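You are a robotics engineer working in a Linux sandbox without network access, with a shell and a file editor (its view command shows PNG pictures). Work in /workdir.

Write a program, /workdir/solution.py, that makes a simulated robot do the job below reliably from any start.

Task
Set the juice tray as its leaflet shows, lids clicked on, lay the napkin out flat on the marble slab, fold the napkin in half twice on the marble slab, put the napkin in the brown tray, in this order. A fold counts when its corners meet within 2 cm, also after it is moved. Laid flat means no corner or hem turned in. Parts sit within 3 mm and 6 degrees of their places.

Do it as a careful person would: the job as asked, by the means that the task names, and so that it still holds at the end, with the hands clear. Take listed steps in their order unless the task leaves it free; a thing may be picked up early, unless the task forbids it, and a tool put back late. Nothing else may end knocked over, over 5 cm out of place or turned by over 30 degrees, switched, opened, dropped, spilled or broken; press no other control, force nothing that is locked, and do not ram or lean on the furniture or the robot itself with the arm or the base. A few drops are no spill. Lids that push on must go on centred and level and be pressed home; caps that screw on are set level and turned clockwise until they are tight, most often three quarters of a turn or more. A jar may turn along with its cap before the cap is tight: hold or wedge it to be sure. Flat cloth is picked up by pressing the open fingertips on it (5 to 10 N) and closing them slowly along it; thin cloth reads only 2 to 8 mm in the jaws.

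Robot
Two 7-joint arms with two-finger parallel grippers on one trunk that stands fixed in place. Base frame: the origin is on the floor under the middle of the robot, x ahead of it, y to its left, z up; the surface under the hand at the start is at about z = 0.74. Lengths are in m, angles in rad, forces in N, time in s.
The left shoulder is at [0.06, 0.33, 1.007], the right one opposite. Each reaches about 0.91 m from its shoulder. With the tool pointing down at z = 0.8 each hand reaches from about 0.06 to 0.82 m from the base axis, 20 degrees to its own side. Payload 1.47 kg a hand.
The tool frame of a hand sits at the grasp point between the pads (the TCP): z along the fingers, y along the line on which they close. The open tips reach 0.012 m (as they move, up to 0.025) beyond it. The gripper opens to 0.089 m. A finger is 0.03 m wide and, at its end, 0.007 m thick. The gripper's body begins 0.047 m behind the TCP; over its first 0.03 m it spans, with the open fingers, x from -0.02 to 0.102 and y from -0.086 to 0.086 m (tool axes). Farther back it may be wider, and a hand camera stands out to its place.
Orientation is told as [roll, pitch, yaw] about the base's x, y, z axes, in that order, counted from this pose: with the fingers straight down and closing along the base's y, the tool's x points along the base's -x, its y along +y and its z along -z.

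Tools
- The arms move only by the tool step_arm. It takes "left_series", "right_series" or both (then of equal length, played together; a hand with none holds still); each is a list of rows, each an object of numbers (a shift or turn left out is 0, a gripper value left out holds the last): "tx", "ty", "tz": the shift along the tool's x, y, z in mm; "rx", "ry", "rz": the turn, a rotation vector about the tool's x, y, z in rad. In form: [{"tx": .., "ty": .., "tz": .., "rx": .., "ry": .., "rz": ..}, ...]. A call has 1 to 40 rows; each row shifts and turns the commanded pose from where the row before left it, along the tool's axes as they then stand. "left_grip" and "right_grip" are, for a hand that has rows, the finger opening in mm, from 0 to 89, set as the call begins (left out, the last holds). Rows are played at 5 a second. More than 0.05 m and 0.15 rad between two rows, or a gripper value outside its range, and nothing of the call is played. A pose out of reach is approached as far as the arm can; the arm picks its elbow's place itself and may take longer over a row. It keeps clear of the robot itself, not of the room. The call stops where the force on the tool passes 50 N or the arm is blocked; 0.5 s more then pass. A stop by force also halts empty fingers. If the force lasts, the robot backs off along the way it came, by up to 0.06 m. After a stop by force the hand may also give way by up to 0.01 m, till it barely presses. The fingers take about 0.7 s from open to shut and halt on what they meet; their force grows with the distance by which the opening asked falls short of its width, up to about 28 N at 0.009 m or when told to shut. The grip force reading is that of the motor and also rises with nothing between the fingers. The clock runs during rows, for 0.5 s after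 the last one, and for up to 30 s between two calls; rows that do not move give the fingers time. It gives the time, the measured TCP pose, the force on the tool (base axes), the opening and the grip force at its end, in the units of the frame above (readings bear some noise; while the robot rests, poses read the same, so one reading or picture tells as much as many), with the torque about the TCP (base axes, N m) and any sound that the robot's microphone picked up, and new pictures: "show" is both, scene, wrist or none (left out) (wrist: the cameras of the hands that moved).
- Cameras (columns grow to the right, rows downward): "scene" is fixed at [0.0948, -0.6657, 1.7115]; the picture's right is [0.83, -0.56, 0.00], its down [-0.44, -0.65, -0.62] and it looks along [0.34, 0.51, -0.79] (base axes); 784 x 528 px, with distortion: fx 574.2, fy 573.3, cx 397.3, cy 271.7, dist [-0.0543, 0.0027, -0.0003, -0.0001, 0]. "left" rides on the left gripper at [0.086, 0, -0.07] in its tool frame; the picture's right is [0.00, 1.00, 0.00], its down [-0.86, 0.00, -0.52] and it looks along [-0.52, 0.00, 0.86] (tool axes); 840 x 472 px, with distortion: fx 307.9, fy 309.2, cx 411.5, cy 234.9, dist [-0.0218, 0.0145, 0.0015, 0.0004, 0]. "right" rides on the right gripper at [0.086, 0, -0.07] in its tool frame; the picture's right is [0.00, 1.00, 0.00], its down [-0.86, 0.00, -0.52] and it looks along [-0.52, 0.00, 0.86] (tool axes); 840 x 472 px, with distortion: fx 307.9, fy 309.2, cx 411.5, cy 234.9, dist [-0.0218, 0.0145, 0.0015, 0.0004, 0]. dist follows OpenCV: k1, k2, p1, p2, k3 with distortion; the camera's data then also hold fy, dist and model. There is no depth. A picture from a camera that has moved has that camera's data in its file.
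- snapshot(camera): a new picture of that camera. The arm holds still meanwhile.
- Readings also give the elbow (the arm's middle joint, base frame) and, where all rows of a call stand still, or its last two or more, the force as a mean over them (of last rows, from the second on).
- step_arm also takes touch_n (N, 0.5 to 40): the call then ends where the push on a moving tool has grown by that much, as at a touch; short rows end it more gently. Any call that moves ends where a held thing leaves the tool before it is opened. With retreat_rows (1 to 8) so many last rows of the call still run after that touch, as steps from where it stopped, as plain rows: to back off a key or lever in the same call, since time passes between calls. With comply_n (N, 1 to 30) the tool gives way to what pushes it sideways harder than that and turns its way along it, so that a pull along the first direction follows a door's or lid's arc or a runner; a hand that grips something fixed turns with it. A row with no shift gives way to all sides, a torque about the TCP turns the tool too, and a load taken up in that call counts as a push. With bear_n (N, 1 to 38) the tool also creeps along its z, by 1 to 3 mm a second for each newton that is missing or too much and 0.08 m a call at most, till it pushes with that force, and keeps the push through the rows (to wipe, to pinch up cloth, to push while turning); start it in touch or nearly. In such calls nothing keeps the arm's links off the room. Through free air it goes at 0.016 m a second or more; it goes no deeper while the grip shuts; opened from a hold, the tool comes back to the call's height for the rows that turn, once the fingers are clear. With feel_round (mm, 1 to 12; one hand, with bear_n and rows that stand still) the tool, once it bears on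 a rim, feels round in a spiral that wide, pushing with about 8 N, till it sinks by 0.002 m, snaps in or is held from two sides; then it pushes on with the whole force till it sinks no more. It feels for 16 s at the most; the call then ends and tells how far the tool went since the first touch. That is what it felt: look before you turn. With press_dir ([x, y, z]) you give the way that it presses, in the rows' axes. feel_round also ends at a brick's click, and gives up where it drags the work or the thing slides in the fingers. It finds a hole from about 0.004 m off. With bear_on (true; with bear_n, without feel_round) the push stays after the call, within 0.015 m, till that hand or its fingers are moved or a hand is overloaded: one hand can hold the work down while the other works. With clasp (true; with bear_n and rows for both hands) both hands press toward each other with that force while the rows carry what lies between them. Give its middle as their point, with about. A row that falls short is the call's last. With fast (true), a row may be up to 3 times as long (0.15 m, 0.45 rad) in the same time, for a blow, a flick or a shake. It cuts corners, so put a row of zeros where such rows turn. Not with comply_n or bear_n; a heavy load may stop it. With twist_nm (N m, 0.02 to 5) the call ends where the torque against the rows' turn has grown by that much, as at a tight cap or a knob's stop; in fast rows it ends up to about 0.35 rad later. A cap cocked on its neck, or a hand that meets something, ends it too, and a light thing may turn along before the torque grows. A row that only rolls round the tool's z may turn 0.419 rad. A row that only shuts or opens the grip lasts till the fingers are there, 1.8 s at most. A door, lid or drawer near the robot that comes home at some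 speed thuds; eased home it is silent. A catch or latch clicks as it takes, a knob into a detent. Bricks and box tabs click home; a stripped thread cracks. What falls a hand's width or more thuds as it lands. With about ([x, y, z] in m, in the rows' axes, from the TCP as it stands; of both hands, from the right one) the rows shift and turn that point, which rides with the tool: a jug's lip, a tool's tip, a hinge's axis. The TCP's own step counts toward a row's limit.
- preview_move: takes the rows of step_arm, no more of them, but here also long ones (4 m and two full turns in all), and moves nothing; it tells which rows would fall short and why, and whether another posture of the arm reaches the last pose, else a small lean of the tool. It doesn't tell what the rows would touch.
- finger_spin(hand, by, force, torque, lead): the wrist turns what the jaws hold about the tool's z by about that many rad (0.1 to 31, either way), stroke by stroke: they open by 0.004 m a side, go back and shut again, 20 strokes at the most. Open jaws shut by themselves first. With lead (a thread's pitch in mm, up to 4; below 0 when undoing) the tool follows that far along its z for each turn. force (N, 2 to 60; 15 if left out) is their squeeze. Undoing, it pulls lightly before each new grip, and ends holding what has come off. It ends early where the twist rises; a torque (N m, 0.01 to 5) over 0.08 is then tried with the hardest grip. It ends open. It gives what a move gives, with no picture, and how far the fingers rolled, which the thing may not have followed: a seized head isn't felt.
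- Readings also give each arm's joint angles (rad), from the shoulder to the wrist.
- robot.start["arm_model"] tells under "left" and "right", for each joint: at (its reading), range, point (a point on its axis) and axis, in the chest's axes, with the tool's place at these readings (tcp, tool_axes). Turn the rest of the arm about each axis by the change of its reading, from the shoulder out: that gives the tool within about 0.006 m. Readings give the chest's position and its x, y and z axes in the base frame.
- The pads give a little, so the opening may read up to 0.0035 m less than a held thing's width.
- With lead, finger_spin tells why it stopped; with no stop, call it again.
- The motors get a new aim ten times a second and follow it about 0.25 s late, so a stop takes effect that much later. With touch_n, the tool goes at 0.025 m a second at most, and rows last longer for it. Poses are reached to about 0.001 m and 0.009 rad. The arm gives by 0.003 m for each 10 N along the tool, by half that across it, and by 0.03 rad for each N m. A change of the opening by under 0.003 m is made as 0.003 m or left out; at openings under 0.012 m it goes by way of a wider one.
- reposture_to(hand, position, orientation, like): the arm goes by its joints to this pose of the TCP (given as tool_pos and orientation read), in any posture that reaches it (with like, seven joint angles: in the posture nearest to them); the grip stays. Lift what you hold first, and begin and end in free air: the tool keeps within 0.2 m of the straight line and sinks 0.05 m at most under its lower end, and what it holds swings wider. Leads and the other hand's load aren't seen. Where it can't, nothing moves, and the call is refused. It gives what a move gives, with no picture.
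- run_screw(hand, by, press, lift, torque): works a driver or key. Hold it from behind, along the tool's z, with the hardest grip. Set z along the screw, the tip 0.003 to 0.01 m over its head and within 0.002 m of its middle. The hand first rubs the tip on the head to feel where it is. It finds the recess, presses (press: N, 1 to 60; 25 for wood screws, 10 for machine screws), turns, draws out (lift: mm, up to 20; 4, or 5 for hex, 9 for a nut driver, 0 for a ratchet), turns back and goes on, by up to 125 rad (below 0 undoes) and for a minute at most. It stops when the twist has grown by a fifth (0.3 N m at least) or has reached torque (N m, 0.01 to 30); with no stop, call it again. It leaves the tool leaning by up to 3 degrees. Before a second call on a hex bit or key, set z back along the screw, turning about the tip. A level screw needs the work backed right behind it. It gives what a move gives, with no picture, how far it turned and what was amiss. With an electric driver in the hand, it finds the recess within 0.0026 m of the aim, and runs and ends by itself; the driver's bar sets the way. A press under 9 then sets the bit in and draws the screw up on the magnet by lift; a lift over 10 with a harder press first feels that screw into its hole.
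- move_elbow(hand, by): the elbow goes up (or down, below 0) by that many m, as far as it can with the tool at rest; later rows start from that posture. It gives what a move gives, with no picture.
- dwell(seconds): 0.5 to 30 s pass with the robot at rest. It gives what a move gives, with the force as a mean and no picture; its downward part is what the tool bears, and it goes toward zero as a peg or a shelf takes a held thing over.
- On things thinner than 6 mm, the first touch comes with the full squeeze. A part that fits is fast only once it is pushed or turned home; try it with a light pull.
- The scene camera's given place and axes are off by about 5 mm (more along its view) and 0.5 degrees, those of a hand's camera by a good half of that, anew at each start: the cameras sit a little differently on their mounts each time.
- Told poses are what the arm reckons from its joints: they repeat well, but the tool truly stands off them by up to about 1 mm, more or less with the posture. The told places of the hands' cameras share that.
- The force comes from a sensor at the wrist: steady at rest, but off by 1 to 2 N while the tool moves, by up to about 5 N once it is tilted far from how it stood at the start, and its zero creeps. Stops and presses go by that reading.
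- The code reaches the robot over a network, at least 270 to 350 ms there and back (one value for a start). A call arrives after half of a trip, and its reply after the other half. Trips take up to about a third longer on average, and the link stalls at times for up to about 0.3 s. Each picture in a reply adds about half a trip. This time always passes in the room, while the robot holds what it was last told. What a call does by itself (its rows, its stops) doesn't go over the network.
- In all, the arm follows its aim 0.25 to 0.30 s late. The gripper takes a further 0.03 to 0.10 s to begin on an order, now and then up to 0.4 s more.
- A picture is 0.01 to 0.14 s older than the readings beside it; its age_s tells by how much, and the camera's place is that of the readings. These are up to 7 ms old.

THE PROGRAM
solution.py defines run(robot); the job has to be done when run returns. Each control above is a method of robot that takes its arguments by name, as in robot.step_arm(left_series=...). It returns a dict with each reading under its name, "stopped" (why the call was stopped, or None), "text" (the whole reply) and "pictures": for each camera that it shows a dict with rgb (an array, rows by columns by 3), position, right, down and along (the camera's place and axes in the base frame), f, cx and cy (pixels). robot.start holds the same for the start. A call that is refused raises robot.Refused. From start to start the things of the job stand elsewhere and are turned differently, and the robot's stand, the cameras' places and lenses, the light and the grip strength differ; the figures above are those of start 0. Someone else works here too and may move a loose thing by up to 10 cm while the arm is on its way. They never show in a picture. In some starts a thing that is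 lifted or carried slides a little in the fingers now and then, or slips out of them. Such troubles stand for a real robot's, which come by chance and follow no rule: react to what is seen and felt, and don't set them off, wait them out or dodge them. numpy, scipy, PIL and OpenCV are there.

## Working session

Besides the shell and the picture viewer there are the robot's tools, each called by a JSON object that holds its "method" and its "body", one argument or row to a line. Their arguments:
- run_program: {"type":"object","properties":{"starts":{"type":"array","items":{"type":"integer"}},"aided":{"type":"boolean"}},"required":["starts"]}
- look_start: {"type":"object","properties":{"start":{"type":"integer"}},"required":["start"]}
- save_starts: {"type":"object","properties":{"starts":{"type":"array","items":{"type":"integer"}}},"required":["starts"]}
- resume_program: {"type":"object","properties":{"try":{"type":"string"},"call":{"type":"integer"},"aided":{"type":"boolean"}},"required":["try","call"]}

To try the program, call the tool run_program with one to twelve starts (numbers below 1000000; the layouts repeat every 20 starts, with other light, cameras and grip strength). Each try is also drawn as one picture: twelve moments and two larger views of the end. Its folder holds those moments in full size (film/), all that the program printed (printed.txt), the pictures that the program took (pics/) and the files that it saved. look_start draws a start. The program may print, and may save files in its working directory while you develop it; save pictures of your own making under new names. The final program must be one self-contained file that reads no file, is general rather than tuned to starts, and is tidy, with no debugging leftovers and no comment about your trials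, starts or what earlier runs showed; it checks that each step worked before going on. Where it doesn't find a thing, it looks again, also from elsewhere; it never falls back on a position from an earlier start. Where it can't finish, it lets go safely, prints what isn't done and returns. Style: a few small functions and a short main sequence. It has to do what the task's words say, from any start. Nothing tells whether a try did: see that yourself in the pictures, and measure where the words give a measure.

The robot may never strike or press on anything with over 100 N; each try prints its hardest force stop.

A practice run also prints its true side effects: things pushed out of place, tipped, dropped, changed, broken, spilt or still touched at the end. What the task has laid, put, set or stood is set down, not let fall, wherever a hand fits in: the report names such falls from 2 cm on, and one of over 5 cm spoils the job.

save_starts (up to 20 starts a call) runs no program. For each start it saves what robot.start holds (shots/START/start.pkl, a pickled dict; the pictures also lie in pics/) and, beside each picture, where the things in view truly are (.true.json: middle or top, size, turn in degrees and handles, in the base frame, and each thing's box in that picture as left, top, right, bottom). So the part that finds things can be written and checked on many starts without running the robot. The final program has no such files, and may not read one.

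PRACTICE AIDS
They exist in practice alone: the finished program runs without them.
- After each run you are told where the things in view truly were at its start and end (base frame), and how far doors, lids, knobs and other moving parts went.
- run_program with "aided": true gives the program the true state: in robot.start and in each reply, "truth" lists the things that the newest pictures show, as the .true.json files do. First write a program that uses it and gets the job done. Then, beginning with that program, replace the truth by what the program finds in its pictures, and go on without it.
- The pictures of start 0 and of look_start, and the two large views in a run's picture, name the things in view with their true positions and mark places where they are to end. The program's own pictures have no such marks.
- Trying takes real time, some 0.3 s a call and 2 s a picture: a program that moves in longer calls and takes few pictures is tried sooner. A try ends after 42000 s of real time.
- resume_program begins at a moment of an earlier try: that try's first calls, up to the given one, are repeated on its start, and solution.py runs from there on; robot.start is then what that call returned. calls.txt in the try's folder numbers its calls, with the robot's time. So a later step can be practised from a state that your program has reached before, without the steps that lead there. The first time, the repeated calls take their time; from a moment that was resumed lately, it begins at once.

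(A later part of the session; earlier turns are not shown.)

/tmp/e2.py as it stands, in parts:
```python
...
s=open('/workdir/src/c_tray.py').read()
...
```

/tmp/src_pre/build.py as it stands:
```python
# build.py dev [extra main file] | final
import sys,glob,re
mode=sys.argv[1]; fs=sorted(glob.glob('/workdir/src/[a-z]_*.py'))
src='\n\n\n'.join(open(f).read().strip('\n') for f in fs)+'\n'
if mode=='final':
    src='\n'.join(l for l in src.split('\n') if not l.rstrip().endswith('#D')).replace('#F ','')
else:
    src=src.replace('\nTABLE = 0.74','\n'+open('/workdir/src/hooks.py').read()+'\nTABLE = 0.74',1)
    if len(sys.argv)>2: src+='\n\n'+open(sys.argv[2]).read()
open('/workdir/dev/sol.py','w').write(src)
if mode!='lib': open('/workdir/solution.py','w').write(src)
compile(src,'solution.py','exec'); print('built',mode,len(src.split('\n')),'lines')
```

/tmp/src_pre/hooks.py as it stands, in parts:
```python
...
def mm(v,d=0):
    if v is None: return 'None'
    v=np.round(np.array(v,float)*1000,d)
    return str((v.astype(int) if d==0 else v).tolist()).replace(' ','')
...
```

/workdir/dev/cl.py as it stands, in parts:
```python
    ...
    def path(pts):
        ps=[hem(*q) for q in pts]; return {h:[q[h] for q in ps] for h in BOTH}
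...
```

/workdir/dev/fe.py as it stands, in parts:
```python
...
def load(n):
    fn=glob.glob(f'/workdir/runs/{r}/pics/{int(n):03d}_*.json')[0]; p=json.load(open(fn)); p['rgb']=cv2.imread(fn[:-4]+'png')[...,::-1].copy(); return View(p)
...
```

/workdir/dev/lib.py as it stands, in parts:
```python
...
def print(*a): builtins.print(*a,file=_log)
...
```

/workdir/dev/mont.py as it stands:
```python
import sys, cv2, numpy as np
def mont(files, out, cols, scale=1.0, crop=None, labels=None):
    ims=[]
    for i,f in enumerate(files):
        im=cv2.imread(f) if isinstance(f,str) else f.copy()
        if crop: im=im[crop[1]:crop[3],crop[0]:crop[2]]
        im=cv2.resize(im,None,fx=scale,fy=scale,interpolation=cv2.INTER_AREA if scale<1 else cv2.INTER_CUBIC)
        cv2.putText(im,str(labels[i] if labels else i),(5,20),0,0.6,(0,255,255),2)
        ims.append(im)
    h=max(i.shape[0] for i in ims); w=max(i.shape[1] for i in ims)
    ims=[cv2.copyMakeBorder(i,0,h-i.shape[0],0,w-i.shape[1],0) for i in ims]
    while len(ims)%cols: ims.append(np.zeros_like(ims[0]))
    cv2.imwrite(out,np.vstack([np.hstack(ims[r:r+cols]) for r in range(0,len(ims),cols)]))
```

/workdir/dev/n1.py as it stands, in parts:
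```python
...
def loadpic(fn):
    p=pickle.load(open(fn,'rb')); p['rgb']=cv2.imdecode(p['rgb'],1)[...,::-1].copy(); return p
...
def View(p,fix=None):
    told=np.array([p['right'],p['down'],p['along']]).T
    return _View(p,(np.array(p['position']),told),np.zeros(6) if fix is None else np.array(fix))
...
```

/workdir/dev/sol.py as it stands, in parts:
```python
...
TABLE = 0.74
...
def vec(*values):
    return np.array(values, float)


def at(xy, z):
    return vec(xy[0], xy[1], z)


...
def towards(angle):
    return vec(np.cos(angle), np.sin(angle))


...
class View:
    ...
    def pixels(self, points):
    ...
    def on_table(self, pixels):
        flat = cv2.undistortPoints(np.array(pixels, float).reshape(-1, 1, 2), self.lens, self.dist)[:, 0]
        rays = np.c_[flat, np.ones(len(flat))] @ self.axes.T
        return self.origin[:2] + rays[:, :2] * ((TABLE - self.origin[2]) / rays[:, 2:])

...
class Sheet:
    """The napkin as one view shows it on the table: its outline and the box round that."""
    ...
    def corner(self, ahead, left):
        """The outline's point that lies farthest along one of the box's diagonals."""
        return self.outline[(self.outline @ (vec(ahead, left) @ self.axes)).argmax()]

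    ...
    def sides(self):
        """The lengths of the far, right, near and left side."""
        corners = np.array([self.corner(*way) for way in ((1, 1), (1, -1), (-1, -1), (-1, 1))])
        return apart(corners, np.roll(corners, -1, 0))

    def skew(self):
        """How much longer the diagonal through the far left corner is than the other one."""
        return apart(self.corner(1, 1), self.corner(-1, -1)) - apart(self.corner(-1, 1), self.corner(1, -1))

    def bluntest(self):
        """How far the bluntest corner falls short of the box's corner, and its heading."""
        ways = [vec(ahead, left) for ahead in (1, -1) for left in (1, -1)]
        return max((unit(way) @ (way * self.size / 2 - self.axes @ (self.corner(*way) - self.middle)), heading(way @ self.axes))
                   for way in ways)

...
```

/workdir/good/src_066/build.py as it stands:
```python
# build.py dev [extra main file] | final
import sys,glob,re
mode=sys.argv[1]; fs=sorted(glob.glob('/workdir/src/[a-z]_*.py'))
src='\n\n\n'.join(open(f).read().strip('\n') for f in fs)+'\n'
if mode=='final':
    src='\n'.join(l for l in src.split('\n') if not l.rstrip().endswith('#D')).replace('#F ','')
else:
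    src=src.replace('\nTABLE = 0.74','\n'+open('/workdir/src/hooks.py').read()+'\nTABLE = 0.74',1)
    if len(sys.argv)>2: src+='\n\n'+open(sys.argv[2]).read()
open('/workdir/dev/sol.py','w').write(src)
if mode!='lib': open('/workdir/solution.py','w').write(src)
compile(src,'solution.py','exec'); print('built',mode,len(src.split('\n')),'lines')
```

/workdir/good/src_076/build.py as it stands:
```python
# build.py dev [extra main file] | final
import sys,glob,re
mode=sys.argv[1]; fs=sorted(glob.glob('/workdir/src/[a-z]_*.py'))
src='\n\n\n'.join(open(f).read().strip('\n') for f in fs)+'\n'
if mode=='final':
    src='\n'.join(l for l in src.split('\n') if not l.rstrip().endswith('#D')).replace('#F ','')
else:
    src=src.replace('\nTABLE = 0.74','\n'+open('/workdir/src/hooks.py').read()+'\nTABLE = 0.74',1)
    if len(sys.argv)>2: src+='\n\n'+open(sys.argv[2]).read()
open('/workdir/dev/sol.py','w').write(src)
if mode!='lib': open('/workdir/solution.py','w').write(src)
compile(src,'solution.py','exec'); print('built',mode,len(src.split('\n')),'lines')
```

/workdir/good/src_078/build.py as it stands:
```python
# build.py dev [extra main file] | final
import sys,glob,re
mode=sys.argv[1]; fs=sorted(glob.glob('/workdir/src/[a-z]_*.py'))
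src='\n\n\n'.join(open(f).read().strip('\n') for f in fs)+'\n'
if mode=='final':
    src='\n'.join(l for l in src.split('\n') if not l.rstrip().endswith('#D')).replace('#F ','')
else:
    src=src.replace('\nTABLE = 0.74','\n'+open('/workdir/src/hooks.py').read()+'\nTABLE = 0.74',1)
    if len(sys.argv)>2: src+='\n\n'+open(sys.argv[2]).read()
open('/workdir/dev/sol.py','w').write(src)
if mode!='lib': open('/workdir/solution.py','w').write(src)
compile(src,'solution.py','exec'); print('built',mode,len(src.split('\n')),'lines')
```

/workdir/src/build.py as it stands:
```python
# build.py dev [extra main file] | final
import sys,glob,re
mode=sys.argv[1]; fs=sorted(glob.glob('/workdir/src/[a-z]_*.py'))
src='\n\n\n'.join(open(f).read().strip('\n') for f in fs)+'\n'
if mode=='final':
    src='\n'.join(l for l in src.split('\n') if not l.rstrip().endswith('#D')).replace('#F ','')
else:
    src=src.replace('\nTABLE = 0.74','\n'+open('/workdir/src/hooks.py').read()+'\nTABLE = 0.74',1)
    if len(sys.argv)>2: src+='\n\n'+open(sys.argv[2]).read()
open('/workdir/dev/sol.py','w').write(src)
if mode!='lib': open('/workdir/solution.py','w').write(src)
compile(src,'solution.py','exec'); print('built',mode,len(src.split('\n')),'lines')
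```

View /workdir/dev/m1.png

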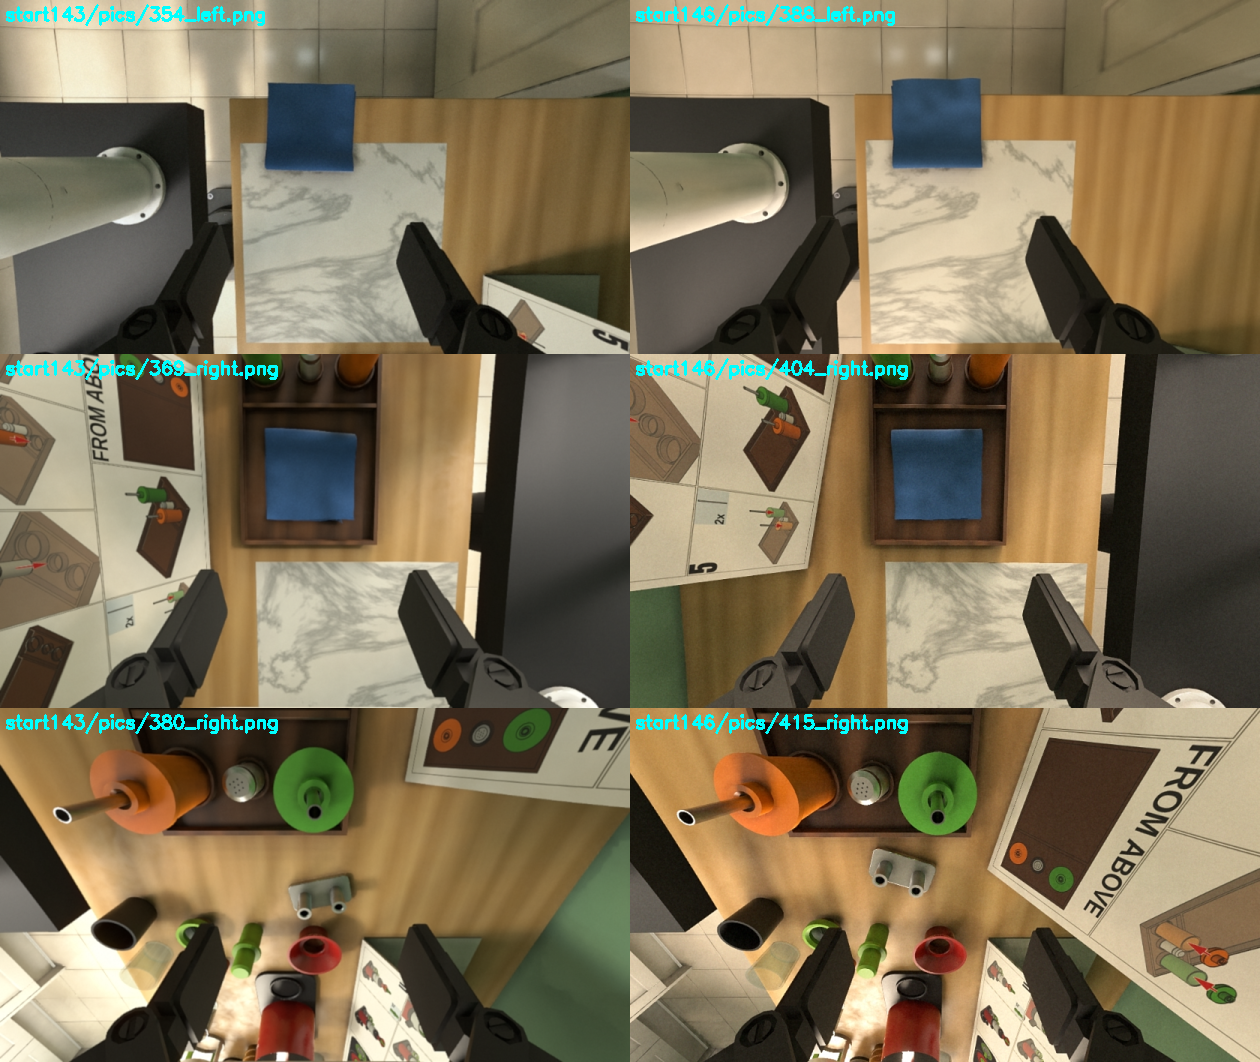

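```bash
cd /workdir/runs && python - <<'E'
import cv2,numpy as np,glob
def z(f,x,y,h,k):
    i=cv2.imread(f)[max(y-h,0):y+h,x-h:x+h]; i=cv2.resize(i,(420,420),interpolation=cv2.INTER_CUBIC); return np.clip(i*k,0,255).astype(np.uint8)
a=[z('078_start143/pics/354_left.png',414,168,80,1.8),z('078_start143/pics/369_right.png',414,165,80,1.8),z('078_start146/pics/404_right.png',410,160,80,1.8)]
f=cv2.imread('078_start143/film/11_665s.png'); print(f.shape)
cv2.imwrite('/workdir/dev/m1.png',np.vstack([np.hstack(a),cv2.resize(f,(1260,int(1260*f.shape[0]/f.shape[1])),interpolation=cv2.INTER_CUBIC)]))
E
```

```text
(400, 640, 3)
```

View /workdir/dev/m1.png

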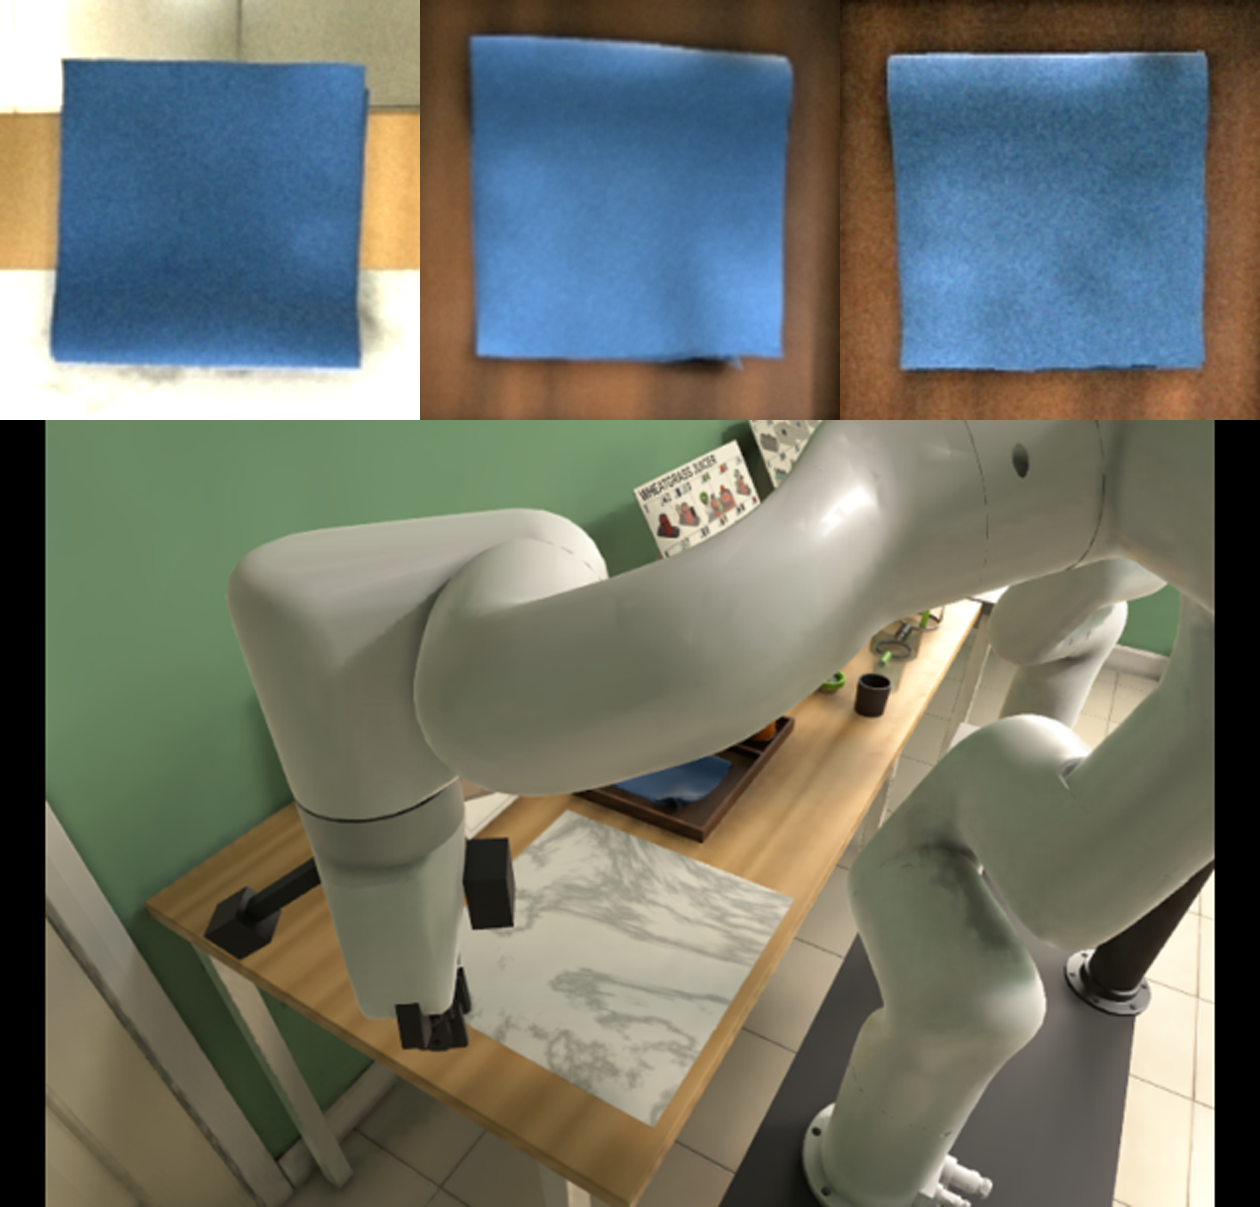

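```bash
cd /workdir/runs && python - <<'E'
import cv2,numpy as np,glob,json,sys
sys.path.insert(0,'/workdir/dev')
from mont import mont
ims=[];ls=[]
for f in sorted(glob.glob('078_start141/pics/*_left.png'))[6:]:
    i=cv2.imread(f); ims.append(i[0:420,200:660]); ls.append(f.split('/')[-1][:3])
print(len(ims))
import os; os.chdir('/workdir/dev')
mont([cv2.resize(i,(160,146),interpolation=cv2.INTER_AREA) for i in ims],'m1.png',8,1.0,labels=ls)
E
```

```text
48
```

View /workdir/dev/m1.png

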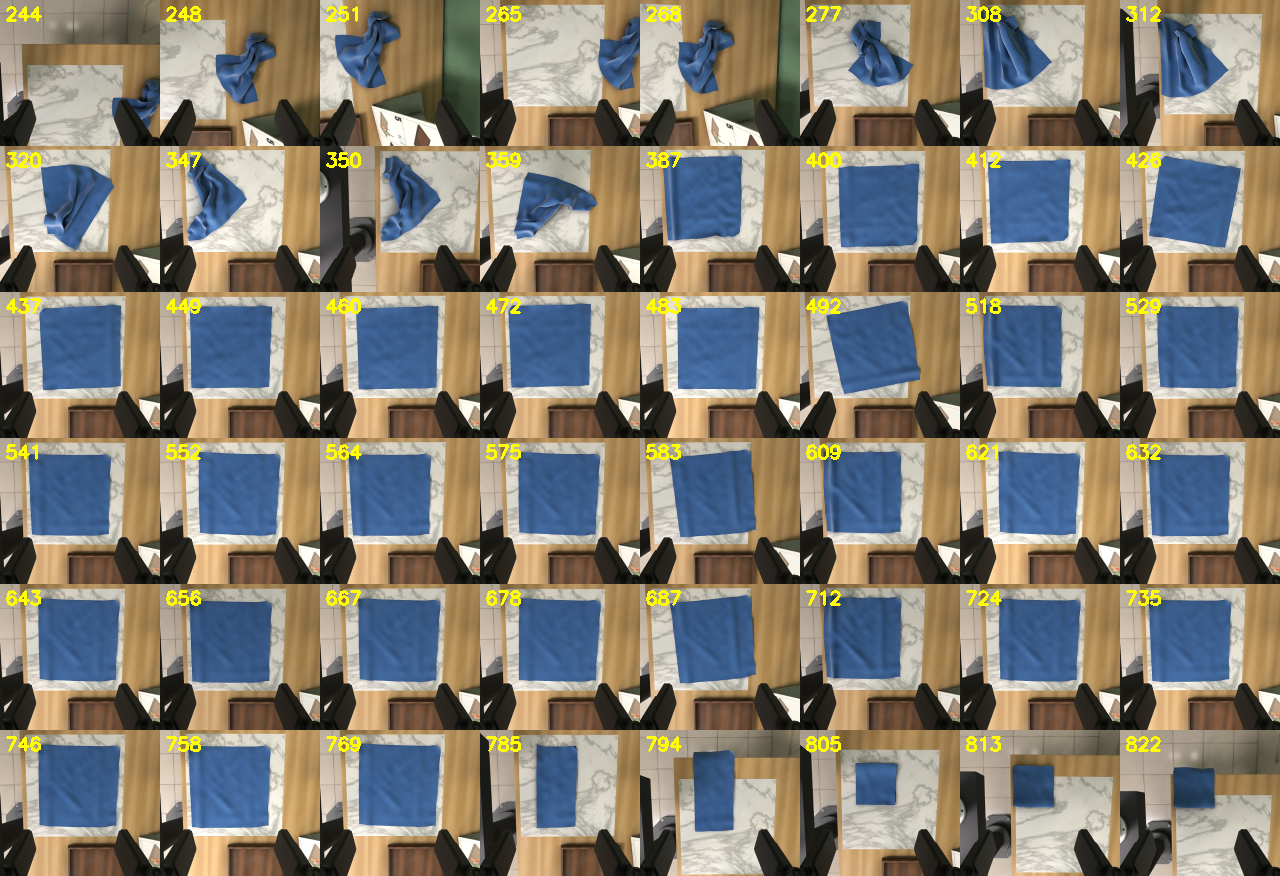

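```bash
cd /workdir && python src/build.py lib >/dev/null; cd dev && cat > fs.py <<'E'
# Sheet metrics from a final run's own pictures
from n1 import *
def fview(f):
    p=json.load(open(f[:-4]+'.json')); p['rgb']=cv2.imread(f)[...,::-1].copy(); return View(p)
if __name__=='__main__':
    run=sys.argv[1]; c=vec(*eval(sys.argv[2])); lo,hi=int(sys.argv[3]),int(sys.argv[4]); ims=[];ls=[]
    for f in sorted(glob.glob(f'/workdir/runs/{run}/pics/*_left.png')):
        n=int(f.split('/')[-1][:3])
        if not lo<=n<=hi: continue
        v=fview(f); s=Sheet(v,c); b=s.bluntest()
        print(n,'share %.3f'%s.share,'sides',mm(s.sides()),'skew',mm(s.skew()),'blunt',mm(b[0],1),round(b[1],1),'out',mm(abs(s.outline-c).max()))
        q=s.corner(*np.sign(towards(b[1])@s.axes.T)); px=v.pixels(at(q,TABLE)[None])[0].astype(int)
        im=cv2.getRectSubPix(v.rgb[...,::-1].copy(),(60,60),tuple(px.astype(float))); ims.append(cv2.resize(im,(180,180),interpolation=cv2.INTER_CUBIC)); ls.append(n)
    mont(ims,'m1.png',7,1.0,labels=ls)
E
python fs.py 078_start141 "(0.465,0.275)" 387 785
```

```text
387 share 0.919 sides [251,248,266,256] skew 22 blunt 22.1 -0.8 out 169
400 share 0.963 sides [264,257,265,264] skew 20 blunt 16.3 -0.8 out 151
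412 share 0.971 sides [263,256,269,268] skew 20 blunt 18.5 -0.8 out 154
426 share 0.968 sides [269,267,259,261] skew 16 blunt 16.4 2.2 out 158
437 share 0.974 sides [264,268,259,265] skew 13 blunt 15.4 2.4 out 159
449 share 0.981 sides [263,269,269,258] skew 13 blunt 13.4 2.4 out 153
460 share 0.981 sides [268,270,258,267] skew 14 blunt 15.7 2.4 out 146
472 share 0.982 sides [266,269,263,266] skew 15 blunt 13.5 2.4 out 152
483 share 0.981 sides [269,269,265,258] skew 13 blunt 15.5 2.3 out 147
492 share 0.967 sides [254,267,268,266] skew -12 blunt 16.6 1.0 out 206
518 share 0.942 sides [256,257,267,255] skew -19 blunt 19.1 0.8 out 172
529 share 0.964 sides [257,262,266,264] skew -11 blunt 10.1 0.8 out 147
541 share 0.970 sides [253,266,267,268] skew -10 blunt 10.6 0.8 out 153
552 share 0.969 sides [257,265,266,266] skew -10 blunt 10.2 0.8 out 152
564 share 0.970 sides [255,265,269,266] skew -11 blunt 11.5 0.8 out 153
575 share 0.969 sides [255,265,266,267] skew -10 blunt 10.4 0.8 out 150
583 share 0.960 sides [255,264,267,264] skew -8 blunt 10.3 0.9 out 193
609 share 0.932 sides [254,255,264,252] skew -14 blunt 16.3 0.8 out 172
621 share 0.962 sides [257,264,265,263] skew -11 blunt 11.8 0.8 out 150
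632 share 0.967 sides [256,266,268,263] skew -11 blunt 12.7 0.8 out 153
643 share 0.965 sides [255,265,266,266] skew -10 blunt 10.8 0.8 out 149
656 share 0.971 sides [253,267,268,266] skew -8 blunt 12.7 0.8 out 152
667 share 0.966 sides [256,264,266,265] skew -9 blunt 10.0 0.8 out 150
678 share 0.975 sides [255,267,269,268] skew -3 blunt 10.5 0.8 out 153
687 share 0.960 sides [255,265,267,262] skew -1 blunt 10.1 0.9 out 192
712 share 0.922 sides [251,256,264,248] skew -8 blunt 15.6 0.8 out 172
724 share 0.960 sides [254,264,264,264] skew -5 blunt 9.9 0.8 out 151
735 share 0.970 sides [255,268,268,264] skew -6 blunt 11.3 0.8 out 152
746 share 0.965 sides [256,265,265,265] skew -6 blunt 9.9 0.8 out 150
758 share 0.963 sides [251,266,267,266] skew -7 blunt 11.3 0.8 out 153
769 share 0.968 sides [258,266,266,263] skew -5 blunt 9.4 0.8 out 152
785 share 0.487 sides [268,131,277,127] skew 0 blunt 7.3 0.8 out 140
```

View /workdir/dev/m1.png

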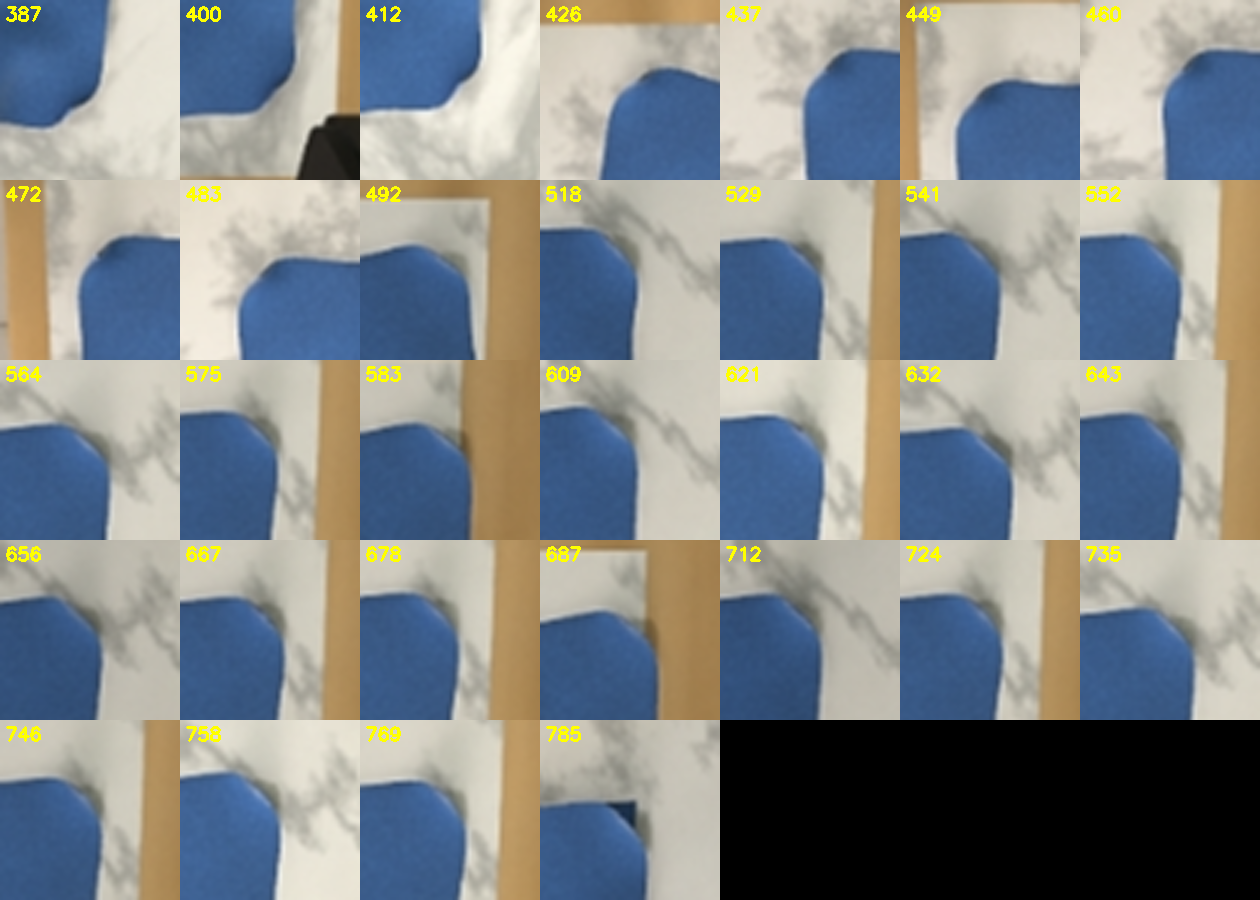

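```bash
cd /workdir/dev; cat > fl.py <<'E'
# all look-down pictures of whole runs with a spread napkin; sharper corner measure
from fs import *
def corner_cuts(s):
    out=[]
    for way in ((1,1),(1,-1),(-1,-1),(-1,1)):
        q=(s.outline-s.corner(*way))@s.axes.T*way
        d=np.linalg.norm(q,axis=1); ring=(d>0.022)&(d<0.06)
        a=q[ring&(q[:,0]<q[:,1])]; b=q[ring&(q[:,0]>q[:,1])]
        if len(a)<8 or len(b)<8: out.append(0.05); continue
        ka,ca=np.polyfit(a[:,0],a[:,1],1); kb,cb=np.polyfit(b[:,1],b[:,0],1)
        x=(cb+kb*ca)/(1-ka*kb); y=ka*x+ca
        out.append((x+y)/2**0.5)
    return np.array(out)
def pics(d):
    fs=sorted(glob.glob(d+'/*_l_*.pkl'))
    if fs: return [(f,lambda f=f:View(loadpic(f))) for f in fs if 'marble' not in f]
    return [(f,lambda f=f:fview(f)) for f in sorted(glob.glob(d+'/pics/*_left.png'))[6:]]
def one(d):
    R=[]
    for f,g in pics(d):
        v=g(); c=v.on_table([[411,200]])[0]; s=Sheet(v,c)
        if s.share>0.93:
            cuts=corner_cuts(s); k=cuts.argmax(); q=s.corner(*((1,1),(1,-1),(-1,-1),(-1,1))[k]); px=v.pixels(at(q,TABLE)[None])[0]
            R.append((f,s.share,cuts,s.bluntest()[0],cv2.getRectSubPix(v.rgb[...,::-1].copy(),(50,50),tuple(px.astype(float)))))
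        else: R.append((f,s.share,None,None,None))
    return d,R
if __name__=='__main__':
    from multiprocessing import Pool
    ds=[d for r in ('054','066','067','076','078') for d in sorted(glob.glob(f'/workdir/runs/{r}_*'))]
    with Pool(2) as p: A=p.map(one,ds)
    pickle.dump(A,open('/tmp/fl.pkl','wb'))
    ims=[];ls=[]
    for d,R in A:
        L=[r for r in R if r[2] is not None]
        if not L: continue
        r=L[-1]; print(d.split('/')[-1],len(L),'%.3f'%r[1],mm(r[2]),mm(r[3]),end=' | ')
        ims.append((r[2].max(),cv2.resize(r[4],(125,125),interpolation=cv2.INTER_CUBIC),d.split('start')[1]+':'+mm(r[2].max())))
    ims.sort(key=lambda t:-t[0]); mont([t[1] for t in ims],'m1.png',10,1.0,labels=[t[2] for t in ims])
E
time OMP_NUM_THREADS=1 OPENBLAS_NUM_THREADS=1 python fl.py
```

```text
054_start52 2 0.954 [0,2,1,4] 7 | 054_start53 2 0.947 [0,2,6,-1] 8 | 054_start54 1 0.930 [-1,2,1,9] 8 | 054_start55 2 0.972 [-1,3,2,1] 9 | 054_start56 3 0.973 [1,1,2,0] 8 | 054_start57 3 0.983 [-1,1,-1,5] 5 | 054_start58 2 0.971 [1,2,-1,4] 6 | 054_start59 4 1.006 [-1,2,0,2] 6 | 054_start60 2 0.982 [0,1,3,0] 7 | 054_start61 3 0.987 [0,2,0,8] 9 | 054_start62 2 0.983 [-1,1,5,-4] 8 | 054_start63 2 0.984 [-1,1,0,3] 7 | 066_start100 3 1.007 [0,1,2,2] 4 | 066_start101 4 1.011 [0,2,-1,6] 5 | 066_start102 3 0.974 [6,2,1,5] 7 | 066_start103 3 0.994 [0,0,-1,9] 7 | 066_start92 3 0.981 [0,1,0,7] 5 | 066_start93 3 0.980 [-1,2,1,4] 5 | 066_start94 4 0.994 [0,2,1,7] 6 | 066_start95 3 1.011 [1,4,2,4] 6 | 066_start96 4 0.986 [-1,1,1,2] 4 | 066_start97 3 0.995 [-1,2,1,3] 5 | 066_start98 3 0.975 [0,1,1,9] 7 | 066_start99 3 0.999 [0,2,2,4] 6 | 067_start104 4 1.000 [0,1,1,7] 7 | 067_start105 3 0.982 [0,3,-1,5] 6 | 067_start106 19 1.000 [3,3,5,11] 9 | 067_start107 3 0.961 [0,1,2,6] 5 | 067_start108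 4 0.984 [3,-1,2,2] 4 | 067_start109 4 1.026 [0,1,2,4] 4 | 067_start110 3 0.984 [0,3,-1,4] 8 | 067_start111 3 0.997 [-1,1,3,5] 6 | 067_start112 4 0.985 [0,2,-1,6] 5 | 067_start113 3 0.974 [-1,3,3,1] 4 | 067_start115 3 0.958 [0,3,2,1] 10 | 076_start124 4 0.951 [9,0,4,3] 6 | 076_start126 4 0.985 [-1,1,2,5] 5 | 076_start127 3 0.974 [-1,1,1,7] 5 | 076_start128 3 0.977 [0,3,1,8] 6 | 076_start129 3 0.992 [-1,1,3,6] 9 | 076_start130 2 0.984 [1,2,1,4] 5 | 076_start131 4 0.981 [0,1,4,3] 6 | 076_start132 4 1.005 [0,1,0,5] 5 | 076_start133 3 0.979 [0,2,1,1] 5 | 076_start134 3 0.970 [-1,2,0,7] 6 | 076_start135 3 1.018 [-1,3,2,0] 5 | 078_start136 3 1.006 [1,0,-1,2] 5 | 078_start137 3 0.988 [-1,0,2,3] 6 | 078_start138 2 0.955 [0,2,1,8] 6 | 078_start139 3 0.963 [0,2,1,2] 7 | 078_start140 5 1.009 [0,1,4,2] 5 | 078_start141 29 0.967 [11,3,4,3] 10 | 078_start142 5 0.968 [2,4,3,2] 4 | 078_start143 2 0.961 [0,2,1,7] 6 | 078_start145 3 1.003 [0,4,2,6] 6 | 078_start146 4 1.003 [-1,1,2,5] 5 | 078_start147 3 0.996 [-1,1,2,8] 6 | 
real	0m15.286s
user	0m26.696s
sys	0m1.654s
```

View /workdir/dev/m1.png

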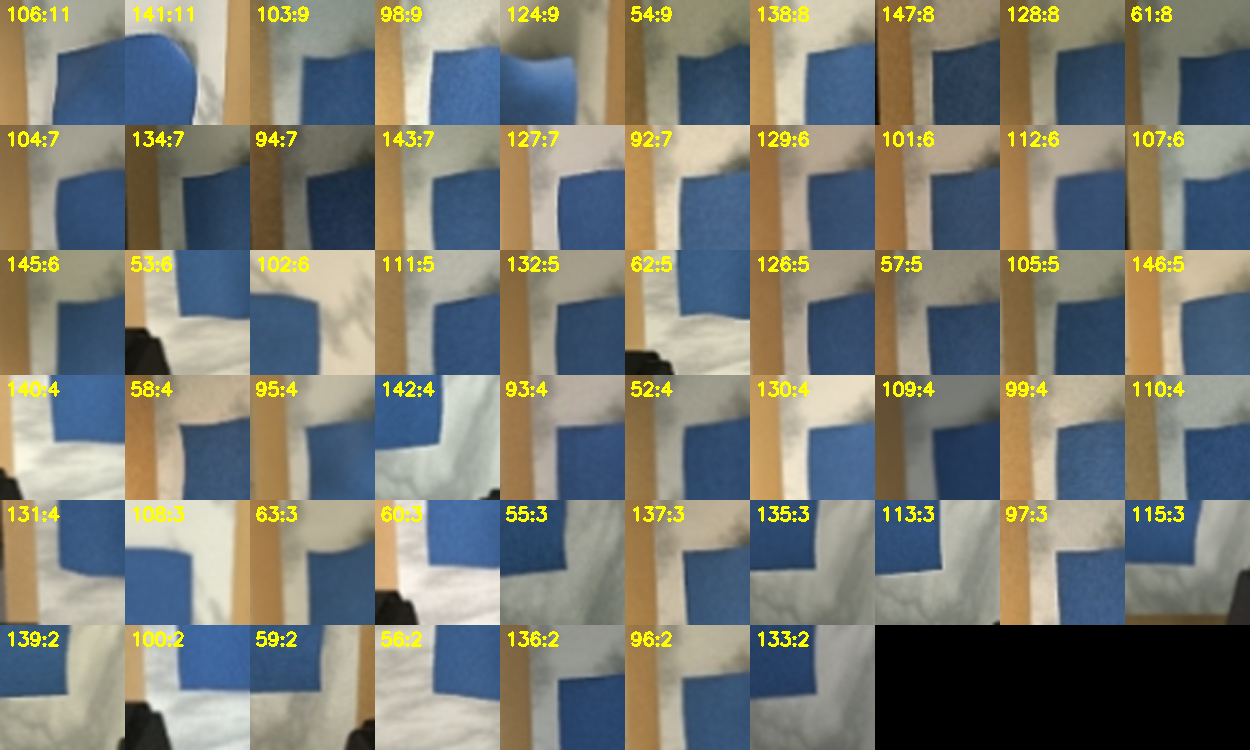

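```bash
cd /workdir/runs && python - <<'E'
import cv2,numpy as np,glob,json,sys,os
sys.path.insert(0,'/workdir/dev'); os.chdir('/workdir/dev')
from fs import *
ims=[];ls=[]
for f in sorted(glob.glob('/workdir/runs/078_start141/pics/*.png')):
    n=int(f.split('/')[-1][:3])
    if n<352 or ('left' in f and 390<n<780) or n>840: continue
    i=cv2.imread(f); b=(np.log((i[...,0]+8.)/(i[...,2]+8.))>0.36).astype(np.uint8); b=ndimage.binary_opening(b,iterations=2); l,k=ndimage.label(b); 
    if not k: continue
    m=l==(np.bincount(l.ravel())[1:].argmax()+1); y,x=np.nonzero(m); h=max(np.ptp(x),np.ptp(y))+20
    c=cv2.getRectSubPix(i,(int(h),int(h)),((x.min()+x.max())/2,(y.min()+y.max())/2)); ims.append(np.clip(cv2.resize(c,(315,315),interpolation=cv2.INTER_CUBIC)*1.4,0,255).astype(np.uint8)); ls.append(f.split('/')[-1][:5])
mont(ims,'m1.png',4,1.0,labels=ls)
E
```

```text
(no output)
```

View /workdir/dev/m1.png

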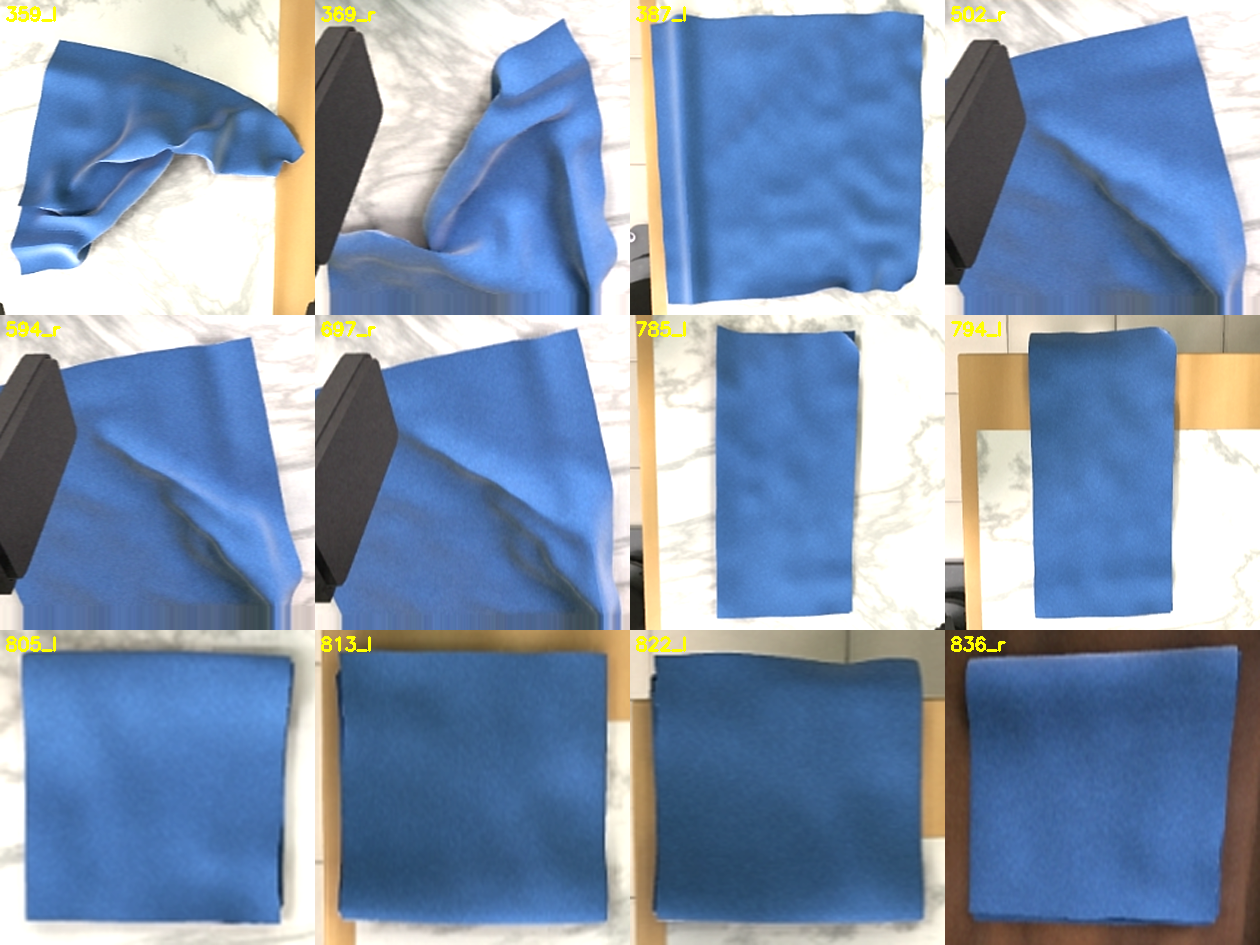

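```bash
cd /workdir; cat dev/x_q.py; grep -n snapshot runs/078_start141/calls.txt | sed -n 48,70p | tr '\n' ';'; ls runs/078_start141/pics/*.png | sed -n 52,72p | xargs -n1 basename | tr '\n' ' '
```

```text
def run(robot):
    robot = spy_on(robot); rig = Rig(robot)
    p = rig.pose('right')[0]; log('AT', mm(p))
    cases = {116: ((0.514, 0.226), (0.528, -0.244), 0), 120: ((0.462, 0.126), (0.478, -0.344), 5), 121: ((0.464, 0.274), (0.478, -0.192), 6)}
    key = CASE or min(cases, key=lambda k: abs(robot.start['time'] - {116: 131, 120: 418, 121: 544}[k]))
    slab, near, done = cases[key]
    scene = Scene(rig, find_slab(rig)); log('SLAB', mm(scene.slab))
    scene.places.update({'near ring': at(near, TRAY_FLOOR), 'middle ring': at(vec(*near) + (0.066, 0), TRAY_FLOOR), 'far ring': at(vec(*near) + (0.132, 0), TRAY_FLOOR)})
    for name, onto, level in LEAFLET[:done]:
        scene.places[name] = at(scene.places[onto], level); scene.set.append(name)
    name, onto, level = LEAFLET[done]
    scene.survey()
    if key == 120: scene.places['second straw'] = scene.places.pop('first straw')
    scene.search(name, {116: vec(0.576, -0.21), 120: vec(0.5, -0.48), 121: vec(0.48, -0.23)}[key])
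    try:
        for name, onto, level in LEAFLET[done:]: set_part(scene, name, onto, level)
    except Exception:
        log('NOTE EXC', name, traceback.format_exc()[-300:].replace('\n', ' / '))
    scene.overview()
CASE = None
171:171 316.2 s snapshot;176:176 324.6 s snapshot;182:182 337.3 s snapshot;185:185 340.7 s snapshot;188:188 345.1 s snapshot;191:191 348.5 s snapshot;194:194 353.2 s snapshot;199:199 362.3 s snapshot;205:205 375.8 s snapshot;211:211 386.4 s snapshot;214:214 390.6 s snapshot;217:217 394.0 s snapshot;230:230 416.0 s snapshot;233:233 420.3 s snapshot;241:241 439.3 s snapshot;255:255 474.2 s snapshot;270:270 510.5 s snapshot;273:273 514.5 s snapshot;281:281 534.3 s snapshot;291:291 555.8 s snapshot;306:306 591.5 s snapshot;309:309 595.1 s snapshot;317:317 614.5 s snapshot;206_right.png 213_right.png 216_right.png 219_right.png 222_right.png 226_right.png 231_right.png 238_right.png 244_left.png 248_left.png 251_left.png 265_left.png 268_left.png 277_left.png 292_right.png 308_left.png 312_left.png 320_left.png 331_right.png 347_left.png 350_left.png 
```

```bash
cd /workdir && python - <<'E'
import glob
for s in (141,143):
    d=f'runs/078_start{s}'
    calls=[l.split()[0] for l in open(d+'/calls.txt') if 'snapshot' in l]
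    pics=[f.split('/')[-1][:5] for f in sorted(glob.glob(d+'/pics/*.png'))][3:]
    print(len(calls),len(pics),list(zip(pics,calls))[-46:-28] if s==141 else list(zip(pics,calls))[-8:])
E
ls runs/078_start141/film; cat dev/hd.py | head -20; python - <<'E'
import cv2,glob,numpy as np
fs=sorted(glob.glob('/workdir/runs/078_start141/film/*.png'))[-4:]
cv2.imwrite('/workdir/dev/m1.png',np.vstack([np.hstack([cv2.imread(f) for f in fs[i:i+2]]) for i in (0,2)]))
E
```

```text
114 114 [('350_l', '309'), ('359_l', '317'), ('369_r', '327'), ('387_l', '344'), ('400_l', '356'), ('412_l', '367'), ('426_l', '380'), ('437_l', '391'), ('449_l', '402'), ('460_l', '413'), ('472_l', '424'), ('483_l', '435'), ('492_l', '443'), ('502_r', '453'), ('518_l', '468'), ('529_l', '479'), ('541_l', '490'), ('552_l', '501')]
71 71 [('325_l', '286'), ('337_l', '297'), ('345_l', '305'), ('354_l', '313'), ('369_r', '327'), ('374_r', '332'), ('377_r', '335'), ('380_r', '338')]
00_0s.png
01_42s.png
02_116s.png
03_173s.png
04_252s.png
05_390s.png
06_540s.png
07_840s.png
08_983s.png
09_1150s.png
10_1417s.png
11_1643s.png
# hd.py RUN [starts]: faults, in-hand estimates and landings per part
import sys,glob,re
for d in sorted(glob.glob(f'/workdir/runs/{sys.argv[1]}_start*'),key=lambda d:int(d.split('start')[1])):
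    if sys.argv[2:] and d.split('start')[1] not in sys.argv[2:]: continue
    o=''
    for l in open(d+'/log.txt'):
        p=l.split()
        if 'gripped' in l and '[' in l: o+='\n  '+''.join(w[0] for w in p[1:3] if w.isalpha())
        elif 'FAULT' in l: o+=f' F:{p[1][0]}{p[2]}'
        elif l.startswith('   held'):
            m=re.search(r'slide (\S+) pivot (\S+) fit \[(.*?)\] bias \S+ ?(?:cerr(\S+) t(\d+))?',l); f=[float(x) for x in m[3].split()]
            if float(m[1]) or float(m[2]) or 'F:' in o[-9:]: o+=f' <s{m[1]} p{m[2]} +{f[0]-f[1]:.2f} e{m[4]} t{m[5]}>'
        elif l.startswith('   down'): o+=' %d'%round(float(re.search(r',([-\d.]+)\]',l)[1]))
        elif 'SLIPPED' in l and ':w' not in l: o+=' SLIP'
        elif 'SET ' in l and 'False' in l: o+=' NO'
        elif l.startswith('NOTE') and 'EDGE' not in o: o+=l[4:].rstrip()
        elif 'EDGE' in l: break
    print(d.split('start')[1],' |'.join(x.strip()[:330] for x in o.split('\n')))
```

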